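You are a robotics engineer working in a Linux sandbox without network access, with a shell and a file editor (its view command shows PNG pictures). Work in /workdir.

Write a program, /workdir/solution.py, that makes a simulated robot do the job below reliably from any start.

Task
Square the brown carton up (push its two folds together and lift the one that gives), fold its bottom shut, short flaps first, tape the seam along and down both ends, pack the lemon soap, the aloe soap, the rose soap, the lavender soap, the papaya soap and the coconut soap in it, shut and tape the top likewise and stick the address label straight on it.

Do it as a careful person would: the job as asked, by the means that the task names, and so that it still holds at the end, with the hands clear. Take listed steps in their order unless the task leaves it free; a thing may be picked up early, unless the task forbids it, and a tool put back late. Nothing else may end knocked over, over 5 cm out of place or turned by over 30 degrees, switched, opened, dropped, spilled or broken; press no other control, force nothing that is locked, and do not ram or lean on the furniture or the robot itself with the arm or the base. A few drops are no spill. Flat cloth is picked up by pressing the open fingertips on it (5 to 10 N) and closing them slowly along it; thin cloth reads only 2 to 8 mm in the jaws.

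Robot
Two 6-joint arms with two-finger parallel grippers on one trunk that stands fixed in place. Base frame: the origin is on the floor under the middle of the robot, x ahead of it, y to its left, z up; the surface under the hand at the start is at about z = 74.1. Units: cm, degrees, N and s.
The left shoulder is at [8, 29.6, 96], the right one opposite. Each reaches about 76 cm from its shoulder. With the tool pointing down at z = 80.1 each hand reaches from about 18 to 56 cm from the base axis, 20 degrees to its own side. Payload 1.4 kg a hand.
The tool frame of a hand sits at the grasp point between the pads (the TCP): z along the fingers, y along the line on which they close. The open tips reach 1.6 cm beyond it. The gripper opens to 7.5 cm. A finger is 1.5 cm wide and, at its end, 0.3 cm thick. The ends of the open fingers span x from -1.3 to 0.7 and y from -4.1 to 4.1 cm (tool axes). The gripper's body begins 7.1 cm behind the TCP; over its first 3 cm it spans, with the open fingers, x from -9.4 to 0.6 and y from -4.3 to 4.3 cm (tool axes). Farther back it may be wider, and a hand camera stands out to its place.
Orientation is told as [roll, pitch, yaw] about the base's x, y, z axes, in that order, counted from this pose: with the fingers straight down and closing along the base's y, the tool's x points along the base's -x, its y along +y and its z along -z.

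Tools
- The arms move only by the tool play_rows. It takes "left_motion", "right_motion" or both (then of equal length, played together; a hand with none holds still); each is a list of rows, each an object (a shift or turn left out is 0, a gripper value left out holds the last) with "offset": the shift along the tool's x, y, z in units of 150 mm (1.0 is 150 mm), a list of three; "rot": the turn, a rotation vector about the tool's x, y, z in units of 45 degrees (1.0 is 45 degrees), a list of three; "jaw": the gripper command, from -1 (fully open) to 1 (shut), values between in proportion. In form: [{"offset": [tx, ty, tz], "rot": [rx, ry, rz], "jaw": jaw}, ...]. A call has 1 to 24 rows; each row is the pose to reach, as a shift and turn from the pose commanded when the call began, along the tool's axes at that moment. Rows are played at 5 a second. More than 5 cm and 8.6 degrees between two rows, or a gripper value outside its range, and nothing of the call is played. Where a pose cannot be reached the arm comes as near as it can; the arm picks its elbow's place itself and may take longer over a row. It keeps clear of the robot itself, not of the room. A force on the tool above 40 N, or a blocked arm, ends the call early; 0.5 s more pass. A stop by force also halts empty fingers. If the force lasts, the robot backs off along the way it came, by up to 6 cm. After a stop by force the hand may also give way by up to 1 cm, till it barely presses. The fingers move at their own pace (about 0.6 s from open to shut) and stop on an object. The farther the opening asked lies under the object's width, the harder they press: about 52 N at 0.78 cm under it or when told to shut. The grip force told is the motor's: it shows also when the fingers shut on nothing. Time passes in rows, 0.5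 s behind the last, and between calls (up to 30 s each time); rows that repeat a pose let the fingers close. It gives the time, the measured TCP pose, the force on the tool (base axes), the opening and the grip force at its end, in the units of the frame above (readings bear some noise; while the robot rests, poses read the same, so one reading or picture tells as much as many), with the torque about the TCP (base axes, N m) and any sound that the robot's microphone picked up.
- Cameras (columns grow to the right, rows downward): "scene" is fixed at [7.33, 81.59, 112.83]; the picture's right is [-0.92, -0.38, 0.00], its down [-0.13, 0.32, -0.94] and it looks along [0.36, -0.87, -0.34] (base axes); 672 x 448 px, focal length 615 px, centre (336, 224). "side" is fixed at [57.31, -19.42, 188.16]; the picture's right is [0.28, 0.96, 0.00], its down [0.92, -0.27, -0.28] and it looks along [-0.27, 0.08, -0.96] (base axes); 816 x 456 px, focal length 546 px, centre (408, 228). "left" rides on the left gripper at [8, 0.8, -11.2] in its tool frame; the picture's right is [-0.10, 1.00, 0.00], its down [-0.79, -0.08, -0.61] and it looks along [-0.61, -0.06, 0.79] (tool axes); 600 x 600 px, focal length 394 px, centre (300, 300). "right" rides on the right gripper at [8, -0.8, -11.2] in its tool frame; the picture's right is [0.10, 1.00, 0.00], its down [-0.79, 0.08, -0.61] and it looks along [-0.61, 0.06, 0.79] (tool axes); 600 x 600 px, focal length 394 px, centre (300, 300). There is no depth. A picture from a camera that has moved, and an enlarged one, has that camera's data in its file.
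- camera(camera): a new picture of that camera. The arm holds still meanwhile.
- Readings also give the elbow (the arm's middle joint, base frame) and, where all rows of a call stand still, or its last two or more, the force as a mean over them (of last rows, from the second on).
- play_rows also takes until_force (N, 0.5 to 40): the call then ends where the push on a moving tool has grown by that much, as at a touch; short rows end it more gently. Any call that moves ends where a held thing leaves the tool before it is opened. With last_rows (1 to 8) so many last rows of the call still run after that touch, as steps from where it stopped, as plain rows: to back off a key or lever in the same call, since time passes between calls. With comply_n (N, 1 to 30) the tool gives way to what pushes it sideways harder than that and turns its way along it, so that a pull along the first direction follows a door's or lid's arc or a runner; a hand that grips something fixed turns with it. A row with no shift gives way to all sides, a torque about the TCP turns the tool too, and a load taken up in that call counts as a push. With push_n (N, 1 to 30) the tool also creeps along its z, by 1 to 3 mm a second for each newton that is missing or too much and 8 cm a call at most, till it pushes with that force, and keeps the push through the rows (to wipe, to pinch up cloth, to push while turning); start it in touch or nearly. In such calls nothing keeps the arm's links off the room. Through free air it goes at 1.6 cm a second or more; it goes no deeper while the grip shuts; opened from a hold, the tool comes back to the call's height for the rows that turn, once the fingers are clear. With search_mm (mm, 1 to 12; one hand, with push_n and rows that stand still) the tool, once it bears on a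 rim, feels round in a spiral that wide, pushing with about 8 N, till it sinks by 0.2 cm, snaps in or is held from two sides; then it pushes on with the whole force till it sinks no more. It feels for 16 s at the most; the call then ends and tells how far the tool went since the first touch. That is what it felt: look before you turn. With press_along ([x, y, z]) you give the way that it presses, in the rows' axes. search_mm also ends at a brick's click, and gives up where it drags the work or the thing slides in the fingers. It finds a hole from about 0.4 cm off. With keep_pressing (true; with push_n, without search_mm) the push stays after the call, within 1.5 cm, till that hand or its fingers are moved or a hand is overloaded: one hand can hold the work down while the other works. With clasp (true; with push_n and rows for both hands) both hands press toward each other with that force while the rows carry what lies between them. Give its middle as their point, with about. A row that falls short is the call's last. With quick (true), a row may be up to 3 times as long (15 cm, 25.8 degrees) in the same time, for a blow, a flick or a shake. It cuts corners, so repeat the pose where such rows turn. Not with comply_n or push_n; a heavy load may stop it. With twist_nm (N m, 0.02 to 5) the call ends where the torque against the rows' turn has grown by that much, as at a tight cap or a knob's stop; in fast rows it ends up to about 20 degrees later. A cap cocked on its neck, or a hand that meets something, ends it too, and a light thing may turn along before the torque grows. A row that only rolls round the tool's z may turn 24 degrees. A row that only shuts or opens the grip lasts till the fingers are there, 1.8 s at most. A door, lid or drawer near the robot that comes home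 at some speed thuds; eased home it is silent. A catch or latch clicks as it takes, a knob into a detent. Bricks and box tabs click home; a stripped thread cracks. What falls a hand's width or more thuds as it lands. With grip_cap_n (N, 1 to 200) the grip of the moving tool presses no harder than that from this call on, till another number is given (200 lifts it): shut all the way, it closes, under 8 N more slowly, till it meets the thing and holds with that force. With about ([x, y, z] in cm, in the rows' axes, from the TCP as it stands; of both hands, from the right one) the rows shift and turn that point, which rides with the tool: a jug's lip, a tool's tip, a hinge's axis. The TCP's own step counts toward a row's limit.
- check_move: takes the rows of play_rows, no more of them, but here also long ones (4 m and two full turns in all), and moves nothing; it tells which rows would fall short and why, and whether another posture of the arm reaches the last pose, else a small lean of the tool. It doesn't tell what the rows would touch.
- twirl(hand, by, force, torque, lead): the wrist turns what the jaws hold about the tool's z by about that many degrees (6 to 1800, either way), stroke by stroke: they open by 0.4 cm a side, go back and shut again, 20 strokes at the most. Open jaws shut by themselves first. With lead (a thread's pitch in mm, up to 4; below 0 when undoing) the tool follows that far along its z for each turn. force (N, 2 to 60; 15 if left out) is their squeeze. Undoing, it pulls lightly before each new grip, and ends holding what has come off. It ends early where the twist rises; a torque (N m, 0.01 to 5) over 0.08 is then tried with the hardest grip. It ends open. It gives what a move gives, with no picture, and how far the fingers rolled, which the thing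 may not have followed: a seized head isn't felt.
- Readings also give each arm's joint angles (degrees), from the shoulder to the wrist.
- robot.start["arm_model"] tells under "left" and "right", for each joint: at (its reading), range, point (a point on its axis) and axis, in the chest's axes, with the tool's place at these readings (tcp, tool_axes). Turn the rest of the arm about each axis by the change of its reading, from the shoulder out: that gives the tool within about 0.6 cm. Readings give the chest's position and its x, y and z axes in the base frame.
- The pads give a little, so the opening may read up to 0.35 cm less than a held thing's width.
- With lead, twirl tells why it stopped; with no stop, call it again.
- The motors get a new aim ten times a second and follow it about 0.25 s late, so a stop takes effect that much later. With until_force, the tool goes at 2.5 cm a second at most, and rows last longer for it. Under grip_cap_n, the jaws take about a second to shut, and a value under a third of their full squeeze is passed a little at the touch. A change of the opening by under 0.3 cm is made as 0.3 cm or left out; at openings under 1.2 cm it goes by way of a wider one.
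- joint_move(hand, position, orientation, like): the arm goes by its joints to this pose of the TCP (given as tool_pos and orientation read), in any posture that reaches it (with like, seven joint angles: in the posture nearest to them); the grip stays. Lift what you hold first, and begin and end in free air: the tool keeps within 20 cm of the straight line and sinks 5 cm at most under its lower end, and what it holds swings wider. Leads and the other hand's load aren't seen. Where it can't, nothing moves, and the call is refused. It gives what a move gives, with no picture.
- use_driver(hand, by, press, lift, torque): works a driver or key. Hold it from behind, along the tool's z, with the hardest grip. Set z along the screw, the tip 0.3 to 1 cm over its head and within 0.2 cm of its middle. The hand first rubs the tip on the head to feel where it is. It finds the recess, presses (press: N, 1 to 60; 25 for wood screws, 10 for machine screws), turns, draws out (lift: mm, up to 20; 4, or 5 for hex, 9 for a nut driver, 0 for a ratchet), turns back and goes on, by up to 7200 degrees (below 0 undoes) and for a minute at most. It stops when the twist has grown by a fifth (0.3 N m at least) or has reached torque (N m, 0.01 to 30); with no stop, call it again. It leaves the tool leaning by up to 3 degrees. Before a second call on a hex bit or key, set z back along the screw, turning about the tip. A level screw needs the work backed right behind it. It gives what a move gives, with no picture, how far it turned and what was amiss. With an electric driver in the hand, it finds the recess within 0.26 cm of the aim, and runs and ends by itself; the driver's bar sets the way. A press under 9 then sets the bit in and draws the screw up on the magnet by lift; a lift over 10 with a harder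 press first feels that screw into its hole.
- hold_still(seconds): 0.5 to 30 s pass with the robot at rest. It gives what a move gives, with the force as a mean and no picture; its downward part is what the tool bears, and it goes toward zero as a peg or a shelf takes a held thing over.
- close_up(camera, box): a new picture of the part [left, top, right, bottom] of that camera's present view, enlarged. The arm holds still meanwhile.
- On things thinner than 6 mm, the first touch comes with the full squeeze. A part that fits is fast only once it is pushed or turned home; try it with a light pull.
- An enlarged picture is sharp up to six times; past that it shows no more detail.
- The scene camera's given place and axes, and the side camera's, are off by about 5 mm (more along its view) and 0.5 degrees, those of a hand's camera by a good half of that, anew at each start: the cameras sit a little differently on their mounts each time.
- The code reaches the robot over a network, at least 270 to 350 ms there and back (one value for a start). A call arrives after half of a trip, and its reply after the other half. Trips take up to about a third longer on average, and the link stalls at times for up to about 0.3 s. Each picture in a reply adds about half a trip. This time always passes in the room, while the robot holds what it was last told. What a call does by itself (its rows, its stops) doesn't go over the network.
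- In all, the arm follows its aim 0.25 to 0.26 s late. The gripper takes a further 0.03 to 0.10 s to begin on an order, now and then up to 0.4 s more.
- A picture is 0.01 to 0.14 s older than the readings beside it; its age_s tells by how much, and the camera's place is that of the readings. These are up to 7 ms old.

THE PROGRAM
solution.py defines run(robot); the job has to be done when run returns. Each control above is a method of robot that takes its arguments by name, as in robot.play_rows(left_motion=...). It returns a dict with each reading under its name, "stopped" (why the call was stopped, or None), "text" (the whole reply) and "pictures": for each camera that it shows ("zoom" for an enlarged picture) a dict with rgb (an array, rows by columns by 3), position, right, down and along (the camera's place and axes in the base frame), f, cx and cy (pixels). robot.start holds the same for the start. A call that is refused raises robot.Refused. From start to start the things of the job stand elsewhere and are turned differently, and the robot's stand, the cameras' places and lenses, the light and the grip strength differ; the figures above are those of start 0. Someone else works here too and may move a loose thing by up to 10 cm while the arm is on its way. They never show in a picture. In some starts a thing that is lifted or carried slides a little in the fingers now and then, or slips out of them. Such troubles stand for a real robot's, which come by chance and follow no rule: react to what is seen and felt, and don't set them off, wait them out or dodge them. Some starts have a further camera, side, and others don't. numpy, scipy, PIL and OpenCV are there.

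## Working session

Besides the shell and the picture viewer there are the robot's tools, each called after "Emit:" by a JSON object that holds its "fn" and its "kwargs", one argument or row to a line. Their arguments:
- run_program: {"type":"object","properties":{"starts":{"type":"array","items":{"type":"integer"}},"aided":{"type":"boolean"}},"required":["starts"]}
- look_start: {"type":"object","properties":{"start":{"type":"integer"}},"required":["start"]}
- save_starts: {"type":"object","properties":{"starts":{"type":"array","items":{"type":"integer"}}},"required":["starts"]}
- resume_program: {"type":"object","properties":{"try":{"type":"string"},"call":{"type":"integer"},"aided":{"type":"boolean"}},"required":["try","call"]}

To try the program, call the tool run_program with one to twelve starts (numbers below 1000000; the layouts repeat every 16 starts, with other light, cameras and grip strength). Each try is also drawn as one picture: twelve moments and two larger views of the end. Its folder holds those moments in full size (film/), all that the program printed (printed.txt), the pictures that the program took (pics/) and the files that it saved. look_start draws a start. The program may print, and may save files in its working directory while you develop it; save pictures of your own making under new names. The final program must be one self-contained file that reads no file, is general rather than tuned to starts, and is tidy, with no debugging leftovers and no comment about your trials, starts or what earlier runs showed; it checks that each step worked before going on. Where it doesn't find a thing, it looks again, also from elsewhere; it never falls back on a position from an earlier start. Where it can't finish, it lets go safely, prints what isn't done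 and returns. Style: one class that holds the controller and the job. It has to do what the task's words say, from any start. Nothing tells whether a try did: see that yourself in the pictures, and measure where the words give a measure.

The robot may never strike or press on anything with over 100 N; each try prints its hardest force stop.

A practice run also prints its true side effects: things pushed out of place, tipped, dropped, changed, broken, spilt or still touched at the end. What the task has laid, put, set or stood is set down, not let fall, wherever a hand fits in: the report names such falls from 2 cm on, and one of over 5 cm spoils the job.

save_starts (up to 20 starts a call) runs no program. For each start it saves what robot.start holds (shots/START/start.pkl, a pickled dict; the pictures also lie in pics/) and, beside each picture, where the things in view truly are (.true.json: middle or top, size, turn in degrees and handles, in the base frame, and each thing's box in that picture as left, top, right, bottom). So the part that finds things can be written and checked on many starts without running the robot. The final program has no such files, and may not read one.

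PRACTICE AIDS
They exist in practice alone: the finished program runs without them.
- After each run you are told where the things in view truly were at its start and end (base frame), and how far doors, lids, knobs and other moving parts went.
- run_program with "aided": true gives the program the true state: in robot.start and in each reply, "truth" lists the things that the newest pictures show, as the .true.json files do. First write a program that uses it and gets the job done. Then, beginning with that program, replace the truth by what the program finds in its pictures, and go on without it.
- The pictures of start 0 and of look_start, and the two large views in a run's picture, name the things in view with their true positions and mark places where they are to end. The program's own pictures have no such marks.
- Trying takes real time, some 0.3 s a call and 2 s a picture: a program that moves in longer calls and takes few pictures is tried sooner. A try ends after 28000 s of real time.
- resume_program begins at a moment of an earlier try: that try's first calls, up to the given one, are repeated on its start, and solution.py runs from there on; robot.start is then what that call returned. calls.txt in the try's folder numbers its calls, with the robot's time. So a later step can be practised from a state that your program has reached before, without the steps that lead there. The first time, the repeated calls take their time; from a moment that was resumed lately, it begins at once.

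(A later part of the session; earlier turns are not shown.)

```bash
cd /workdir && cat src/e_*.py src/f_*.py
```

```text
class Packer:
    """The controller and the job."""

    def __init__(self, robot):
        self.robot = robot
        self.fixed = {name: picture for name, picture in robot.start["pictures"].items() if name not in SIDE}
        self.errors = {camera: np.zeros(18) for camera in (*SIDE, *self.fixed)}
        self.reading, self.at, self.force, self.width = {}, {}, {}, {}
        self.read(robot.start)
        self.command, self.aim, self.astray = dict(self.reading), dict(self.at), set(SIDE)
        self.mount = {hand: inverse(self.reading[hand]) @ told_frame(robot.start["pictures"][hand]) for hand in SIDE}
        self.opening = {hand: WIDE_OPEN for hand in SIDE}
        self.load = {hand: NO_LOAD for hand in SIDE}
        self.heard, self.table = "", 74.5
        self.carton, self.shear, self.flaps = None, 2.0, np.zeros((2, 4))
        self.found, self.furniture = {}, {}

    # Talking to the robot. Readings and commands are as the motors have them; "at" and "aim" are the true poses.

    def call(self, name, **arguments):
        reply = getattr(self.robot, name)(**arguments)
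        self.read(reply)
        self.heard += " ".join(re.findall("heard:.*", reply["text"]))
        return reply

    def read(self, reply):
        for hand in SIDE:
            if hand + "_tool_pos" in reply:
                axes = Rotation.from_euler("xyz", reply[hand + "_orientation"], degrees=True).as_matrix()
                self.reading[hand] = pose(reply[hand + "_tool_pos"], axes) @ DOWNWARD
                self.at[hand] = true_tool(hand, self.reading[hand], self.errors[hand])
                self.force[hand] = np.array(reply.get(hand + "_mean force", reply[hand + "_ft_force"]))
                self.width[hand] = reply[hand + "_gripper_width"]

    def play(self, paths):
        """Plays one pose a row for each hand."""
        commands = {}
        for hand, path in paths.items():
            if arm_joints(hand, np.array(path))[1].min() < -10:
                raise RuntimeError(f"the {hand} arm can't reach that far")
            bearing = pressing(hand, np.array(path), *self.load[hand][1:])
            commands[hand] = np.r_[[self.command[hand]], told_tool(hand, bearing, self.errors[hand])]
        commands = in_rows(commands, 4.8, 8.3)
        for first in range(0, max(map(len, commands.values())), 24):
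            motions = {}
            for hand, rows in commands.items():
                steps = inverse(self.command[hand]) @ rows[first:first + 24]
                jaw = 1 - 2 * self.opening[hand] / WIDE_OPEN
                motions[hand + "_motion"] = [{"offset": offset.tolist(), "rot": rot.tolist(), "jaw": float(jaw)}
                                             for offset, rot in zip(place(steps) / 15, rotvec(steps) / 45)]
            reply = self.call("play_rows", **motions)
            short = re.search(r"hand out of reach\D*(\d+)", reply["text"])
            for hand, rows in commands.items():
                self.command[hand] = self.reading[hand] if reply["stopped"] else rows[:first + (int(short[1]) if short else 24)][-1]
            if reply["stopped"] or short:
                self.astray.update(paths)
                self.aim.update({hand: self.at[hand] for hand in paths})
                raise RuntimeError(reply["stopped"] or "a pose is out of reach")
        self.aim.update({hand: path[-1] for hand, path in paths.items()})

    def move(self, ways, step=2.5, bend=6.0, rest=0):
        """Goes in straight lines through the poses given for each hand, by so many cm and degrees a row."""
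        paths = in_rows({hand: np.r_[[self.aim[hand]], np.reshape(way, (-1, 4, 4))] for hand, way in ways.items()}, step, bend)
        self.play({hand: [*path] + [path[-1]] * rest for hand, path in paths.items()})

    def settle(self, goals, within=0.25, most=3.0, tries=3):
        """Makes up for the arms' softness: aims beyond the goals, by so many cm at most, till the hands are there."""
        for _ in range(tries):
            aims = {}
            for hand, goal in goals.items():
                distance, angle = apart(goal, self.at[hand])
                if distance > within or angle > 6 * within:
                    wanted, got, aimed = arm_joints(hand, np.array([goal, self.at[hand], self.aim[hand]]))[0]
                    beyond = arm_chain(hand, aimed + wanted - got)[0]
                    aims[hand] = blend(goal, beyond, min(1.0, most / max(apart(goal, beyond)[0], 0.01)))
            if aims:
                self.move(aims, step=1.0)

    def steer(self, ways, aims=None, step=1.5, within=0.35, most=2.0):
        """Goes exactly through poses, settling at each. Aims, if given, allow for the forces that are expected there."""
        aims, slack = aims or ways, dict.fromkeys(ways, pose())
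        for index in range(min(map(len, ways.values()))):
            self.move({hand: slack[hand] @ way[index] for hand, way in aims.items()}, step=step)
            self.settle({hand: way[index] for hand, way in ways.items()}, within, most, 2)
            if any(apart(way[index], self.at[hand])[0] > within + most / 2 for hand, way in ways.items()):
                raise RuntimeError("something holds the hand up")
            slack = {hand: blend(way[index], self.aim[hand], 0.7) @ inverse(way[index]) for hand, way in aims.items()}

    def anchor(self, hand):
        """Rows count from the commanded pose. This sets it anew, in free air, once it is in doubt."""
        if hand in self.astray:
            tool = self.reading[hand]
            angles = Rotation.from_matrix((tool @ DOWNWARD)[:3, :3]).as_euler("xyz", degrees=True)
            try:
                self.call("joint_move", hand=hand, position=place(tool).tolist(), orientation=angles.tolist())
            except self.robot.Refused:
                return
            self.command[hand], self.aim[hand] = tool, self.at[hand]
            self.astray.remove(hand)

    def grip(self, hand, opening):
        self.opening[hand] = opening
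        self.play({hand: [self.aim[hand]] * 5})
        return self.width[hand]

    def holds(self, hand, width):
        return width - min(0.9, 0.7 * width) < self.width[hand] < width + 0.6

    def take_up(self, hand, frame, balls, weight):
        """Notes that a hand now carries a thing which these balls cover."""
        centres = apply(inverse(self.at[hand]) @ frame, balls[:, :3])
        self.load[hand] = np.c_[centres, balls[:, 3]], weight * Z, np.average(centres, 0, balls[:, 3]**3)

    def resisted(self, hand, direction):
        """About how hard the fingertips push that way, as the arm's bending shows."""
        give = apply(pressing(hand, self.at[hand], direction), TIP) - apply(self.at[hand], TIP)
        return (apply(self.aim[hand], TIP) - apply(self.at[hand], TIP)) @ give / (give @ give)

    def wait(self, seconds):
        self.call("hold_still", seconds=seconds)

    # Keeping clear

    def room(self, *but):
        """The blocks of all that stands about, besides the carton and the table."""
        return ROBOT_BLOCKS + [part for name, parts in self.furniture.items() if name not in but for part in parts]

    def panels(self, *but):
        if self.carton is None:
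            return []
        return [part for name, part in carton_blocks(self.carton, self.shear, self.flaps).items() if name not in but]

    def top(self):
        return block(pose(), (0, 150), (-150, 150), (self.table - 30, self.table))

    def rest(self, hand):
        """Where a hand is out of the way."""
        return fingertip((30, 32 * SIDE[hand], 100), 20, 0, 0)

    def balls(self, hand, tool=None):
        joints = arm_joints(hand, self.at[hand] if tool is None else tool)[0]
        return arm_balls(hand, joints, self.opening[hand], self.load[hand][0])

    def risk(self, hand, tools, blocks, touched=(), other=None, clear=2.0):
        """How near each of some ways comes to joint stops, to blocks and to the other arm.

        The fingertips may meet the touched blocks. The other hand stays, unless its way is given.
        """
        margin = arm_joints(hand, tools)[1]
        centres, radii, depths = self.balls(hand, tools)
        gaps = block_gaps(centres, blocks) - radii
        hit = np.clip(0.2 - gaps.min(-1), 0, 0.5)
        lack = np.maximum(clear - gaps, np.minimum(clear, depths / 3 - 1.2) + radii - block_gaps(centres, touched))
        theirs, their_radii, _ = self.balls(OTHER[hand], other)
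        squares = ((centres**2).sum(-1)[..., None] + (theirs**2).sum(-1)[..., None, :]
                   - 2 * centres @ np.swapaxes(theirs, -1, -2))
        between = (np.sqrt(np.abs(squares).astype(np.float32)) - their_radii.astype(np.float32)).min(-1)
        lack = np.maximum(np.maximum(lack, clear + 1 + radii - between), 0)
        short = np.maximum(12 - margin, 0)
        return (lack.max(-1)**2 + (lack**2).sum(-1) / 8 + 15 * hit + (short / 5)**2 + 50 * (margin < 2)).sum(-1)

    def travel(self, hand, goal, opening=None):
        """Takes a hand through free air to a pose, round whatever is in the way."""
        blocks = self.room() + self.panels() + [self.top()]
        self.opening[hand] = self.opening[hand] if opening is None else opening
        self.anchor(hand)
        start, end = arm_joints(hand, np.array([self.aim[hand], goal]))[0]

        def way(detour, count):
            share = np.linspace(0, 1, count)[:, None]
            joints = (mix(start, end, share) + np.sin(np.pi * share) * vec(*detour[:6])
                      + np.sin(2 * np.pi * share) * vec(*detour[6:]))
            low, high = np.minimum(start, end), np.maximum(start, end)
            limits = np.minimum(JOINT_RANGE[:, 0] + [4, 4, 30, 4, 8, 4], low), np.maximum(JOINT_RANGE[:, 1] - 8, high)
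            return arm_chain(hand, np.clip(joints, *limits))[0]

        def cost(*detour):
            tools = way(detour, 22)
            length = norm(np.diff(place(tools), axis=-2)).sum(-1)
            return self.risk(hand, tools[:, 1:-1], blocks, clear=3) * (length + 10) / 50 + norm(vec(*detour))[:, 0] / 15

        detour = np.zeros(12)
        if cost(*detour[:, None, None])[0] > 1.5:
            detour = search(cost, [(-size, size) for size in (30, 40, 40, 45, 30, 30, 15, 20, 20, 20, 15, 15)], 80, 9)[0]
        tools = way(detour, 300)
        length, angle = apart(tools[:-1], tools[1:])
        rows = np.cumsum(np.maximum(length / 3.6, angle / 7.2))
        ends = np.searchsorted(rows, np.linspace(0, rows[-1], int(rows[-1]) + 2)[1:-1])
        self.play({hand: [*tools[ends + 1], goal]})

    def plan_touch(self, hand, points, other=None):
        """A stance of the shut hand, as its pose with the tips at the origin, in which it can press down on these points."""
        self.opening[hand] = 0
        points = np.reshape(points, (-1, 3))

        def stance(lean_x, lean_y, yaw):
            return fingertip((0, 0, 0), lean_x, lean_y, outward(hand, points[0]) + yaw)

        def cost(*values):
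            return (self.risk(hand, pose(points) @ stance(*values), self.room(), self.panels(), other)
                    + ((vec(*values)[:, 0] / vec(35, 35, 120))**2).sum(-1))

        values, risk = search(cost, [(-45, 45), (-55, 55), (-110, 110)])
        self.log('touch', hand, values, round(risk, 1))
        return stance(*values)
    # Looking

    def see(self, camera, target=None, radius=22):
        """A new view. That of a fixed camera is enlarged round the target."""
        if camera in SIDE:
            return self.view(camera, self.call("camera", camera=camera)["pictures"][camera])
        whole = self.view(camera, self.fixed[camera])
        size = vec(*whole.rgb.shape[1::-1])
        half = size * min(0.5, whole.f * radius / norm(target - place(whole.frame)) / size[1])
        middle = np.clip(project(whole, target), half, size - half)
        box = np.r_[middle - half, middle + half].astype(int).tolist()
        return self.view(camera, self.call("close_up", camera=camera, box=box)["pictures"]["zoom"])

    def view(self, camera, picture):
        view = SimpleNamespace(camera=camera, rgb=np.ascontiguousarray(picture["rgb"], np.uint8), f=picture["f"],
                               centre=vec(picture["cx"], picture["cy"]) - 0.5, told=told_frame(picture),
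                               tool=self.reading.get(camera), cast=1.0, maps={})
        view.frame, hulls = true_frame(view, self.errors[camera]), []
        if camera in SIDE:
            grey_gripper = view.rgb[470:590, 220:380].mean((0, 1))
            view.cast = (grey_gripper / grey_gripper.mean())**0.3
            hulls = [apply(self.at[camera], points) for points in gripper_hulls(self.width[camera])]
        balls = np.concatenate([np.c_[self.balls(hand)[:2]] + vec(0, 0, 0, 0.8) for hand in SIDE if hand != camera])
        view.free = free_range(view, ROBOT_BLOCKS, balls, hulls)
        return view

    def viewpoint(self, hand, target, distance, slant):
        """A tool pose with the target in the clear part of its picture, seen from above at about this slant to +x and +y."""
        camera = pose(axes=np.c_[-Y, -X, -Z]) @ turn(x=-19) @ inverse(self.mount[hand])
        blocks = self.room() + self.panels() + [self.top()]

        def tool(slant_x, slant_y, spin, far):
            return pose(target) @ turn(-slant_y, slant_x) @ turn(z=outward(hand, target) + spin) @ shift(z=far) @ camera

        def cost(*values):
            amiss = (vec(*values)[:, 0] - vec(*slant, 0, distance)) / vec(20, 20, 80, distance / 5)
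            return self.risk(hand, tool(*values), blocks, clear=4) + (amiss**2).sum(-1)

        return tool(*search(cost, [(-60, 60), (-60, 60), (-110, 110), (0.7 * distance, 1.6 * distance)])[0])

    def survey(self):
        """Looks the table over from many postures. That also shows how far the readings are off."""
        low = min(place(tool)[2] for tool in self.at.values())
        self.furniture["unseen"] = [block(pose(), (0, 150), (-150, 150), (0, min(88, low - 6))),
                                    block(pose(), (46, 150), (-45, 45), (0, 104))]
        views = []
        self.travel("left", self.rest("left"), 0)
        for hand in ("right", "left"):
            for tool in arm_chain(hand, SURVEY_POSTURES)[0]:
                self.travel(hand, tool, 0)
                views.append(self.see(hand))
        views += [self.see(camera, vec(*target)) for camera in self.fixed for target in ((45, 25, 76), (58, -8, 82), (42, -42, 76))]
        self.errors, _, support = adjust(views)
        if min(support[hand] for hand in SIDE) < 200:
            raise RuntimeError("the cameras show too little to go by")
        self.fixed = {camera: picture for camera, picture in self.fixed.items() if support[camera] > 25}
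        for hand in SIDE:
            self.at[hand], self.aim[hand] = true_tool(hand, np.array([self.reading[hand], self.command[hand]]), self.errors[hand])
        self.log(support)
        return [view for view in views if view.camera in (*SIDE, *self.fixed)]

    def find_things(self, views):
        self.carton = lying(shift(40, 0, self.table), self.shear)
        if not self.fit_carton(best_views(views, place(self.carton), 24), (20, 22, 3, 30, 0)):
            self.look_at_carton(spans=(20, 22, 3, 45, 0))
        self.table = place(self.ground())[2]
        x, y, z = *place(self.carton)[:2], self.table
        self.seek("leaflet", views, (x + 24, y, z, 0), (14, 25, 0.3, 45))
        self.seek("table edge", views, (x - 20, y, z, 0), (9, 0, 0, 15))
        self.seek("label", views, (44, y - 42, z + 8.5, 0), (20, 22, 1, 35))
        self.seek("gun", views, (32, y - 30, z + 3.9, 0), (20, 22, 0.5, 45))
        label = self.frame("label")
        self.seek("tool board", views, (*apply(label, (-1.5, 6.8, 0))[:2], z + 1.2, heading(label), 32, 26.5), (5, 5, 0, 20, 2, 2))
        for name in SOAPS:
            self.seek(name, views, (50, y + 38, z + 4.2, 0, 4.85), (32, 28, 0.6, 100, 0.6))
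        middle = np.median([self.found[name][:2] for name in SOAPS], 0)
        self.seek("soap board", views, (*middle, z + 1.2, 0, 21, 30), (6, 6, 0, 100, 3, 4))
        del self.furniture["unseen"]

    def frame(self, name):
        return level(*self.found[name][:4])

    def note(self, name, values):
        self.found[name] = np.array(values, float)
        self.furniture[name] = BULK.get(name, MODELS[name][0])(self.frame(name), *values[4:])

    def seek(self, name, views, guess, spans):
        """Finds a thing within spans of a guess of its x, y, z, yaw and sizes; if need be, in new views from elsewhere."""
        shape, marks = MODELS[name]
        target, spans = vec(*guess[:3]), np.array(spans, float)
        hand = "left" if target[1] > place(self.carton)[1] - 15 else "right"
        for slant in ((-10, 0), (-30, 25), (-30, -25), None):
            values, quality = fit(best_views(views, target, max(spans[:2])), lambda *at: shape(level(*at[:4]), *at[4:]),
                                  marks, guess, spans)
            self.sought(name, values, quality, views)
            if quality > (0.72 if name in (*SOAPS, "gun", "label") else 0.6):
                return self.note(name, values)
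            if slant is None:
                raise RuntimeError(f"the {name} can't be found")
            self.travel(hand, self.viewpoint(hand, target, 36, slant))
            views, spans[:2] = views + [self.see(hand)], spans[:2] + 3

    def check_thing(self, name, hand, limit=1.5):
        """Makes sure, from where a hand is, that a thing still lies where it was, and notes more exactly where."""
        before, tool, sizes = self.frame(name), self.aim[hand], [0.1] * (len(self.found[name]) - 4)
        self.seek(name, [self.see(hand)], self.found[name], (12, 12, 0.1, 45, *sizes))
        if np.dot(apart(before, self.frame(name)), (1, 0.1)) > limit or self.aim[hand] is not tool:
            raise RuntimeError(f"the {name} has moved")

    def ground(self):
        """The frame on the table under the front wall of the carton while it lies."""
        return self.carton @ inverse(lying(pose(), self.shear))

    def fit_carton(self, views, spans, end=None):
        """Fits the carton's x, y, z, yaw and shear anew, and the flaps of one end. Tells whether the views bear it out."""
        def state(x, y, z, yaw, shear, *angles):
            flaps = self.flaps.tolist()
            if angles:
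                flaps[end] = angles
            sheared = wall_frame(FRONT, self.shear) @ inverse(wall_frame(FRONT, shear)) if abs(self.carton[2, 2]) < 0.5 else pose()
            return level(x, y, z, yaw) @ pose(axes=self.carton) @ sheared, shear, flaps

        angles = () if end is None else self.flaps[end]
        values, quality = fit(views, lambda *at: list(carton_blocks(*state(*at)).values()), carton_marks(),
                              (*place(self.carton), 0, self.shear, *angles), np.r_[spans, [60] * len(angles)])
        if quality > 0.55:
            self.carton, self.shear, flaps = state(*values)
            self.flaps = np.array(flaps)
        self.fitted(views, quality)
        return quality > 0.55

    def look_at_carton(self, end=None, hands=("right", "left"), spans=(12, 12, 0, 30, 0)):
        """Sees how the carton stands, and the flaps of one end, with these hands' cameras and the fixed ones."""
        target = self.bulk_middle(self.carton)
        for slant in ((-15, 40), (-35, 25), (0, 25)):
            for hand in hands:
                self.travel(hand, self.viewpoint(hand, target, 40, vec(*slant) * vec(1, SIDE[hand])))
            if self.fit_carton([self.see(camera, target) for camera in (*hands, *self.fixed)], spans, end):
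                return
            spans = np.multiply(spans, 1.4)
        raise RuntimeError("the carton isn't as it should be")

    def check_carton(self, hands, limit=1.5):
        """Makes sure, from where these hands are, that the carton is still where they are about to touch it."""
        before, target = self.carton, self.bulk_middle(self.carton)
        found = self.fit_carton([self.see(camera, target) for camera in (*hands, *self.fixed)], (12, 12, 0, 30, 0))
        if not found or np.dot(apart(before, self.carton), (1, 0.15)) > limit:
            raise RuntimeError("the carton has moved")

    def corners(self, carton):
        signs = vec(*np.meshgrid((-1, 1), (-1, 1), (-1, 1))).reshape(8, 3)
        return np.concatenate([apply(middle, signs * half) for middle, half in carton_blocks(carton, self.shear, self.flaps).values()])

    def bulk_middle(self, carton):
        corners = self.corners(carton)
        return (corners.min(0) + corners.max(0)) / 2

    def on_table(self, centre, axes):
        """The pose in which the carton, turned so, touches the table with its bulk over a point."""
        turned = pose(axes=axes)
        return pose((*(centre[:2] - self.bulk_middle(turned)[:2]), self.table - self.corners(turned)[:, 2].min()), axes)
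```

```bash
cd /workdir && cat src/g_*.py src/h_*.py
```

```text
    # Squaring up

    def free_spot(self, wish, pointing_at, reach=60):
        """A frame on the table, near a wished x and y and in the left arm's reach, where the carton has room with its length toward a point."""
        outline = vec(*np.meshgrid(np.linspace(-11.5, 11.5, 5), np.linspace(-8.5, 8.5, 3)), 0.6).reshape(-1, 3)

        def spot(x, y):
            return level(x, y, self.table, atan2d(pointing_at[1] - y, pointing_at[0] - x))

        def cost(x, y):
            points = apply(spot(x, y), outline)
            crowding = np.maximum(3 - block_gaps(points, self.room()), 0).max(-1)
            overhang = np.maximum(-2.5 - apply(inverse(self.frame("table edge")), points)[..., 0], 0).max(-1)
            return crowding**2 + overhang**2 + ((norm(vec(x, y) - wish) / 5)**2 + np.maximum(np.hypot(x - 6, y - 30) - reach, 0)**2)[:, 0]

        return spot(*search(cost, [(25, 55), (-30, 20)])[0])

    def choose_station(self):
        """Where the carton is to stand for the work on it. For taping, its seam has to point ahead of the left shoulder."""
        self.station = self.free_spot((39.5, -8.5), (15, 26))
        self.rolling_spot = self.free_spot((42, 0), (42, 100))
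        self.packing_spot = self.free_spot((35, -3), (6, 30), 43.5)

    def rolled(self, angle, spot, count=10):
        """The carton's poses as it is rolled about its length, on the table, and brought to a spot."""
        first, swivel = self.bulk_middle(self.carton), wrap(heading(spot) - heading(self.carton), 180)
        return np.array([self.on_table(mix(first, place(spot), share), turn(z=swivel * share) @ self.carton @ turn(x=angle * share))
                         for share in np.linspace(0, 1, count)])

    def make_room(self):
        """Two fingertips slide the flat carton away from the trunk, if it lies too near to be opened and taken."""
        middle = self.ground() @ shift(y=-WIDTH / 2)
        outline = vec(*np.meshgrid(np.linspace(-13, 13, 7), np.linspace(-19.5, 19.5, 7)), 0.6).reshape(-1, 3)

        def cost(x, y, yaw):
            points = apply(level(x, y, self.table, yaw), outline)
            crowding = np.maximum(3 - block_gaps(points, self.room()), 0).max(-1)
            return 4 * crowding**2 + ((vec(x - 45, y - place(self.station)[1], yaw + 8)[:, 0] / vec(4, 12, 15))**2).sum(-1)

        x, y, _ = place(middle)
        (far, y, yaw), _ = search(cost, [(x, x + 15), (y - 6, y + 6), (-20, 20)])
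        self.log('room', vec(x, far, y, yaw))
        if min(far, 43) < x + 2.5:
            return
        goal = level(far, y, self.table, yaw)
        stances = {hand: self.plan_touch(hand, apply(np.array([middle, goal]), (0, 12 * SIDE[hand], 1.5)), self.rest(OTHER[hand]))
                   for hand in SIDE}

        def tips(frame, height, force=(0, 0, 0)):
            return {hand: pressing(hand, pose(apply(frame, (0, 12 * SIDE[hand], height))) @ stances[hand], force) for hand in SIDE}

        for hand, tool in tips(middle, 4).items():
            self.travel(hand, tool)
        self.move(tips(middle, 0.8, -6 * Z), step=0.6)
        self.move(tips(goal, 0.8, vec(2, 0, -6)), step=0.8, rest=2)
        self.move({hand: shift(z=vec(0, 5)) @ self.at[hand] for hand in SIDE})
        self.carton = goal @ inverse(middle) @ self.carton
        self.look_at_carton()

    @staticmethod
    def opening_arc(shears, slide):
        """Each fingertip's place, lean and force while the lying carton opens and slides right, and how far it has slid."""
        def by(*pairs):
            return np.interp(shears, *zip(*pairs))

        slid, radius = by((50, 0), (95, slide)), by((45, WIDTH), (90, WIDTH - 2.5))
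        force = by((15, 24), (35, 9), (50, 5), (90, 3.5), (115, 5))
        left = vec(0, LENGTH / 2 + by((60, 0.35), (115, 1.2)) - slid, by((35, 0), (50, 1.2)))
        right = vec(0, -LENGTH / 2 - 0.5 - slid - radius * cosd(shears), radius * sind(shears) + by((60, -0.7), (120, 0.6)))
        return {"left": (left, by((70, -28), (112, -52)), vec(0, -force, by((20, -6), (45, 0)))),
                "right": (right, by((25, -8), (90, 22)), vec(0, force, by((90, 0), (115, -3))))}, slid

    def open_tube(self):
        """Pushes the carton's two folds together and lifts the right one. Tells whether it gave."""
        ground, leans = self.ground(), {}
        slide = np.clip(place(ground)[1] - place(self.station)[1] + 2, 6, 12)
        self.opening.update(left=0, right=0)

        def tip(hand, point, sideways, force=(0, 0, 0), lean=None):
            tool = ground @ pose(point, turn(x=sideways)) @ fingertip((0, 0, 0), leans[hand] if lean is None else lean, 0, 0)
            return pressing(hand, tool, force @ ground[:3, :3].T) if np.any(force) else tool

        def follow(first, last):
            arc = self.opening_arc(np.linspace(first, last, int(abs(last - first) / 5) + 2), slide)[0]
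            self.move({hand: tip(hand, *arc[hand]) for hand in SIDE}, step=1.5)

        shears = np.linspace(2, 112, 8)
        arc, slid = self.opening_arc(shears, slide)
        panels = list(carton_blocks(lying(ground @ shift(y=-slid), shears), shears, self.flaps).values())
        for hand in SIDE:
            (leans[hand],), risk = search(lambda lean: np.abs(lean[:, 0] - 10) / 20 + self.risk(
                hand, tip(hand, *arc[hand][:2], lean=lean), ROBOT_BLOCKS, self.room() + panels, self.rest(OTHER[hand]), 1), [(-15, 35)], 40, 3)
            self.log('arc', hand, round(leans[hand]), round(risk, 1))
        folds = {"left": (LENGTH / 2 + 0.3, -28, 6), "right": (-LENGTH / 2 - WIDTH - 0.3, -8, 2)}

        def at_folds(gap, height, squeeze=0, lean_on=0):
            return {hand: tip(hand, (0, y + gap * SIDE[hand], height), sideways, vec(0, -squeeze * SIDE[hand], -lean_on * down))
                    for hand, (y, sideways, down) in folds.items()}

        for hand, tool in at_folds(1.4, 10).items():
            self.travel(hand, tool)
        self.check_carton(SIDE)
        ground = self.ground()
        self.move(at_folds(1.4, 2.5))
        self.move(at_folds(1.4, -0.3, 0, 0.8), step=0.5)
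        self.move(at_folds(0, 0, 4, 1), step=0.8)
        if self.shear < 10:
            self.move(at_folds(0, 0, 24, 1), step=0.8, bend=3)
            self.move({"right": tip("right", (0, folds["right"][0], 3), vec(-12, 10, -8), 24 * Y)}, step=0.8, bend=2.5)
            self.shot('scene', tag='pop')
        follow(12 if self.shear < 10 else 30, 45)
        gave = self.resisted("right", ground[:3, 1]) > 2.2
        self.log('gave', self.resisted("right", ground[:3, 1]), self.resisted("left", -ground[:3, 1]))
        if gave:
            follow(50, 112)
            self.shot('scene', tag='held')
            self.wait(4)
            ground, slide, self.shear = ground @ shift(y=-slide), 0, 58.0
            self.carton = lying(ground, self.shear)
            follow(105, 70)
        arc = self.opening_arc(60 if gave else 45, 0)[0]
        self.move({hand: tip(hand, point + vec(0, vec(2, 3, 3) * SIDE[hand], vec(1, 2, 8)), sideways)
                   for hand, (point, sideways, _) in arc.items()}, step=1.5)
        return gave

    def stand_up(self):
        """The left hand takes the lying carton by its uppermost bottom flap and stands it on its top flaps."""
        cartons = self.rolled(90, self.station, 13)
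        cartons = shift(z=np.interp(range(13), [0, 2, 10, 12], [0, 1.5, 1.5, 0])) @ cartons
        share = np.linspace(0, 1, 13)

        def way(along, lean, flip, slant):
            bends = mix(slant, np.maximum(0.55 * slant - 10, 0), share)
            tools = cartons @ flap_frame(BACK, BOTTOM, -bends, self.shear) @ pinch(along, lean, flip)
            edgewise = cartons[0] @ flap_frame(BACK, BOTTOM, 0, self.shear) @ pinch(along, lean, flip) @ shift(z=vec(-6, 0))
            return pose(apply(edgewise, TIP), tools[..., :1, :, :]) @ pose(-TIP), tools

        def cost(*values):
            entry, tools = way(*values)
            self.opening["left"] = 6
            risk = self.risk("left", entry, self.room(), self.panels(), self.rest("right"), 1.5)
            self.opening["left"] = 0
            risk += self.risk("left", tools[:, ::3], self.room(), panels, self.rest("right"))
            return risk + ((vec(*values)[:, 0] / vec(8, 60, 99, 25))**2).sum(-1)

        panels = [part for name, part in carton_blocks(cartons[::3], self.shear, self.flaps).items() if name != (BOTTOM, BACK)]
        values, risk = search(cost, [(-8, 8), (-70, 70), (-1, 1), (0, 45)])
        self.log('stand', values, round(risk, 1))
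        entry, tools = way(*values)
        self.travel("right", self.rest("right"))
        self.travel("left", entry[0], 6)
        self.check_carton(["left"])
        self.steer({"left": entry})
        self.opening["left"] = 0
        self.move({"left": tools[0]}, step=0.6, rest=3)
        self.shot('scene', tag='grip')
        if not self.holds("left", BOARD):
            raise RuntimeError("the fingers missed the flap")
        self.move({"left": tools[:11]})
        self.move({"left": tools[11:]}, step=0.8)
        self.carton = cartons[-1]
        self.shot('scene', tag='stands')

    def square_walls(self):
        """Both hands hold the standing carton by its flaps and shear it so far past square that it springs back to it."""
        if not self.holds("left", BOARD):
            grasp = self.plan_pinch("left", BACK, self.carton, np.array([self.shear, 90, 135]), np.zeros(3))
            self.take_flap("left", BACK, grasp)
        self.look_at_carton(BOTTOM, ["right"], (6, 6, 0, 20, 20))
        beyond = 142 if self.shear < 90 else 90 - 2.5 * (self.shear - 90)
        shears = np.r_[np.linspace(self.shear, beyond, 13), np.linspace(beyond, 90, 7)]
        goal = self.rolled(0, self.station)[-1]
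        cartons = np.array([blend(self.carton, goal, min(step / 8, 1)) for step in range(len(shears))])

        def frames(wall):
            return cartons @ flap_frame(wall, BOTTOM, mix(self.flaps[BOTTOM, wall], 0, np.arange(len(shears)) / 3), shears)

        ways = {"left": frames(BACK) @ inverse(frames(BACK)[0]) @ self.at["left"]}
        grasp = self.plan_pinch("right", RIGHT, cartons[::4], shears[::4], 0 * shears[::4], ways["left"][::4])
        self.take_flap("right", RIGHT, grasp)
        ways["right"] = frames(RIGHT) @ grasp
        self.move({hand: way[:13] for hand, way in ways.items()})
        self.shot('side', tag='sheared')
        self.wait(6)
        self.move({hand: way[13:] for hand, way in ways.items()})
        self.carton, self.shear = goal, 90.0
        for hand in SIDE:
            self.leave_flap(hand)
    # Flaps

    def upper(self):
        """The end of the standing carton that is up."""
        return TOP if self.carton[2, 2] > 0 else BOTTOM

    def plan_pinch(self, hand, wall, cartons, shears, angles, other=None):
        """The best grip on an upper flap, in the flap's frame, for taking it through these states."""
        self.opening[hand] = 0
        flaps, end = self.flaps.tolist(), self.upper()
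        flaps[end][wall] = angles
        panels = [part for name, part in carton_blocks(cartons, shears, flaps).items() if name != (end, wall)]
        frames = cartons @ flap_frame(wall, end, angles, shears)
        other = self.rest(OTHER[hand])[None] if other is None else other

        def cost(*values):
            return (self.risk(hand, frames @ pinch(*values), self.room(), panels, other) + np.abs(values[1][:, 0]) / 60
                    + self.risk(hand, frames[[0, -1]] @ pinch(*values) @ shift(z=-6), self.room(), other=other[[0, -1]]))

        values, risk = search(cost, [(2.5 - half_span(wall), half_span(wall) - 2.5), (-78, 78), (-1, 1)])
        self.log('pinch', hand, wall, self.why(hand, frames @ pinch(*values), other, panels), values, round(risk, 1))
        return pinch(*values)

    def take_flap(self, hand, wall, grasp):
        tool = self.carton @ flap_frame(wall, self.upper(), self.flaps[self.upper(), wall], self.shear) @ grasp
        self.travel(hand, tool @ shift(z=-6), 4)
        self.check_carton([hand])
        self.steer({hand: tool @ shift(z=vec(-5, 0))})
        self.grip(hand, 0)
        if not self.holds(hand, BOARD):
            raise RuntimeError("the fingers missed the flap")

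    def leave_flap(self, hand):
        self.aim[hand] = self.at[hand]
        self.grip(hand, 4)
        self.move({hand: self.aim[hand] @ shift(z=-6.5)})

    def drag(self, spot):
        """The left hand draws the open carton to a spot by the nearer long flap."""
        cartons, wall = self.rolled(0, spot, 4), min(FRONT, BACK, key=lambda wall: place(self.carton @ wall_frame(wall))[0])
        angles = np.full(4, self.flaps[self.upper(), wall])
        grasp = self.plan_pinch("left", wall, cartons, self.shear, angles)
        self.travel("right", self.rest("right"))
        self.take_flap("left", wall, grasp)
        tools = cartons @ flap_frame(wall, self.upper(), angles, self.shear) @ grasp
        self.move({"left": tools}, step=1.0, bend=3)
        self.settle({"left": tools[-1]}, tries=1)
        self.carton = cartons[-1]
        self.leave_flap("left")

    def start_flap(self, hand, wall, angle=55):
        """Twists an upper flap inward. A push on a crease that is still stiff would only shear or shove the carton."""
        end = self.upper()
        bends = np.linspace(self.flaps[end, wall], angle, 10)
        grasp = self.plan_pinch(hand, wall, self.carton, self.shear, bends[::3], self.at[OTHER[hand]][None])
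        self.take_flap(hand, wall, grasp)
        tools = self.carton @ flap_frame(wall, end, bends, self.shear) @ grasp
        self.move({hand: tools}, bend=5)
        self.settle({hand: tools[-1]}, within=0.5, tries=1)
        self.shot('scene', tag='twisted')
        self.wait(3)
        self.move({hand: tools[:4:-1]})
        self.flaps[end, wall] = 0.55 * angle
        self.leave_flap(hand)

    def share_out(self, walls):
        """Which hand takes which of two opposite walls."""
        leftward = [place(self.carton @ wall_frame(wall))[1] for wall in walls]
        return {"right": walls[np.argmin(leftward)], "left": walls[np.argmax(leftward)]}

    def plan_fold(self, hand, end, wall, angle, alongs, other, keep_out=()):
        """How a fingertip, somewhere between two places along a flap, bends it to an angle."""
        self.opening[hand] = 0
        rest, share = self.flaps[end, wall], np.linspace(0, 1, 10)
        angles = np.r_[rest - 12, np.linspace(rest - 18, angle, 9)]
        frames = self.carton @ flap_frame(wall, end, angles, self.shear)
        faces, radius = frames[:, :3, 1], np.r_[10, np.interp(angles[1:], [45, 90], [5.6, 5.2])]
        moment = np.clip(0.07 * (angles - rest), 0, np.interp(angles, [0, 150], [1.7, 3])) * half_span(wall)
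        forces = (moment / radius)[:, None] * faces
        flaps = self.flaps.tolist()
        flaps[end][wall] = np.maximum(angles, max(rest, 35))
        panels = carton_blocks(self.carton, self.shear, flaps)
        touched = [panels.pop((end, wall)), panels.pop((end, (wall + 2) % 4)), panels.pop(wall)]
        blocks = [*self.room(*SOAPS), *panels.values(), *keep_out]

        def way(along, *values):
            lean_x, lean_y, yaw = (mix(first, first + change, share) for first, change in zip(values[:3], values[3:]))
            return fingertip(apply(frames, vec(along, -BOARD - 0.3, radius)), lean_x, lean_y, outward(hand, place(self.carton)) + yaw)

        def leaving(tools):
            return shift(z=3) @ tools[..., 6, :, :] @ shift(z=-3)

        def cost(*values):
            tools = way(*values)
            strained = np.maximum(6 - arm_joints(hand, np.array([pressing(hand, tools[:, -1], forces[-1]), leaving(tools)]))[1].min(0), 0)
            glancing = np.maximum(np.interp(angles, [-20, 60], [-0.65, 0.35]) - (tools[..., :3, 2] * faces).sum(-1), 0).max(-1)
            return (self.risk(hand, tools, blocks, touched, other, 1.5) + 20 * glancing + (strained / 3)**2
                    + norm(vec(*values[4:]))[:, 0] / 30 + ((vec(*values[:3])[:, 0] / vec(8, 50, 50))**2).sum(-1))

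        values, risk = search(cost, [alongs] + [(-size, size) for size in (45, 45, 105, 30, 30, 15)])
        self.log('fold', hand, wall, values, round(risk, 1))
        tools = way(*values)
        return SimpleNamespace(end=end, wall=wall, angles=angles, along=values[0], tools=tools,
                               aims=pressing(hand, tools, forces), back=[*tools[:5:-1], leaving(tools)])

    def plan_pair(self, end, walls, angles, alongs, keep_out=()):
        """How both hands bend two opposite flaps, in line with each other so that the carton stays put."""
        walls = self.share_out(walls)
        across = half_span(walls["right"] + 1)
        for_left = block(self.carton @ flap_frame(walls["right"], end, 0, self.shear), (-4, 4), (across + 1, across + 9), (0, 22))
        right = self.plan_fold("right", end, walls["right"], angles["right"], alongs, self.rest("left"), [for_left, *keep_out])
        left = self.plan_fold("left", end, walls["left"], angles["left"], (-right.along,) * 2, right.tools)
        return {"right": right, "left": left}

    def fold(self, plans, seconds):
        for hand, plan in plans.items():
            self.travel(hand, plan.tools[0])
        self.check_carton(plans)
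        self.steer({hand: plan.tools[1:] for hand, plan in plans.items()}, {hand: plan.aims[1:] for hand, plan in plans.items()},
                   within=0.8, most=6)
        self.shot('scene', tag='bent')
        self.wait(seconds)
        for plan in plans.values():
            self.flaps[plan.end, plan.wall] = plan.angles[-1]

    def unfold(self, plans):
        """Lets bent flaps spring back as far as they will, and lifts the fingers off them."""
        self.move({hand: plan.back for hand, plan in plans.items()})
        for plan in plans.values():
            self.flaps[plan.end, plan.wall] = 0.6 * plan.angles[-1]

    def crease(self, end, walls, angle, seconds):
        plans = self.plan_pair(end, walls, dict.fromkeys(SIDE, angle), (4 - half_span(walls[0]), half_span(walls[0]) - 4))
        self.fold(plans, seconds)
        self.unfold(plans)

    def tuck_top(self):
        """Folds the short top flaps in, and a long one over them.

        The right flap meets the soaps before it is bent enough to stay, so it is held down meanwhile.
        """
        walls = self.share_out((FRONT, BACK))
        long_flap = self.carton @ flap_frame(walls["left"], TOP, 0)
        sweep = block(long_flap, (-LENGTH / 2, LENGTH / 2), (0, FLAP - 1), (0, FLAP - 1))
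        away = -np.sign(apply(inverse(self.carton @ flap_frame(self.share_out((LEFT, RIGHT))["right"], TOP, 0)), place(long_flap))[0])
        plans = self.plan_pair(TOP, (LEFT, RIGHT), {"left": 158, "right": 114}, sorted(away * vec(2.5, 4.5)), [sweep])
        self.fold(plans, 15)
        self.move({"right": pressing("right", plans["right"].tools[-1], -12 * Z)}, step=1)
        self.unfold({"left": plans["left"]})
        self.shot('side', tag='short')
        self.start_flap("left", walls["left"], 62)
        self.unfold({"right": plans["right"]})
```

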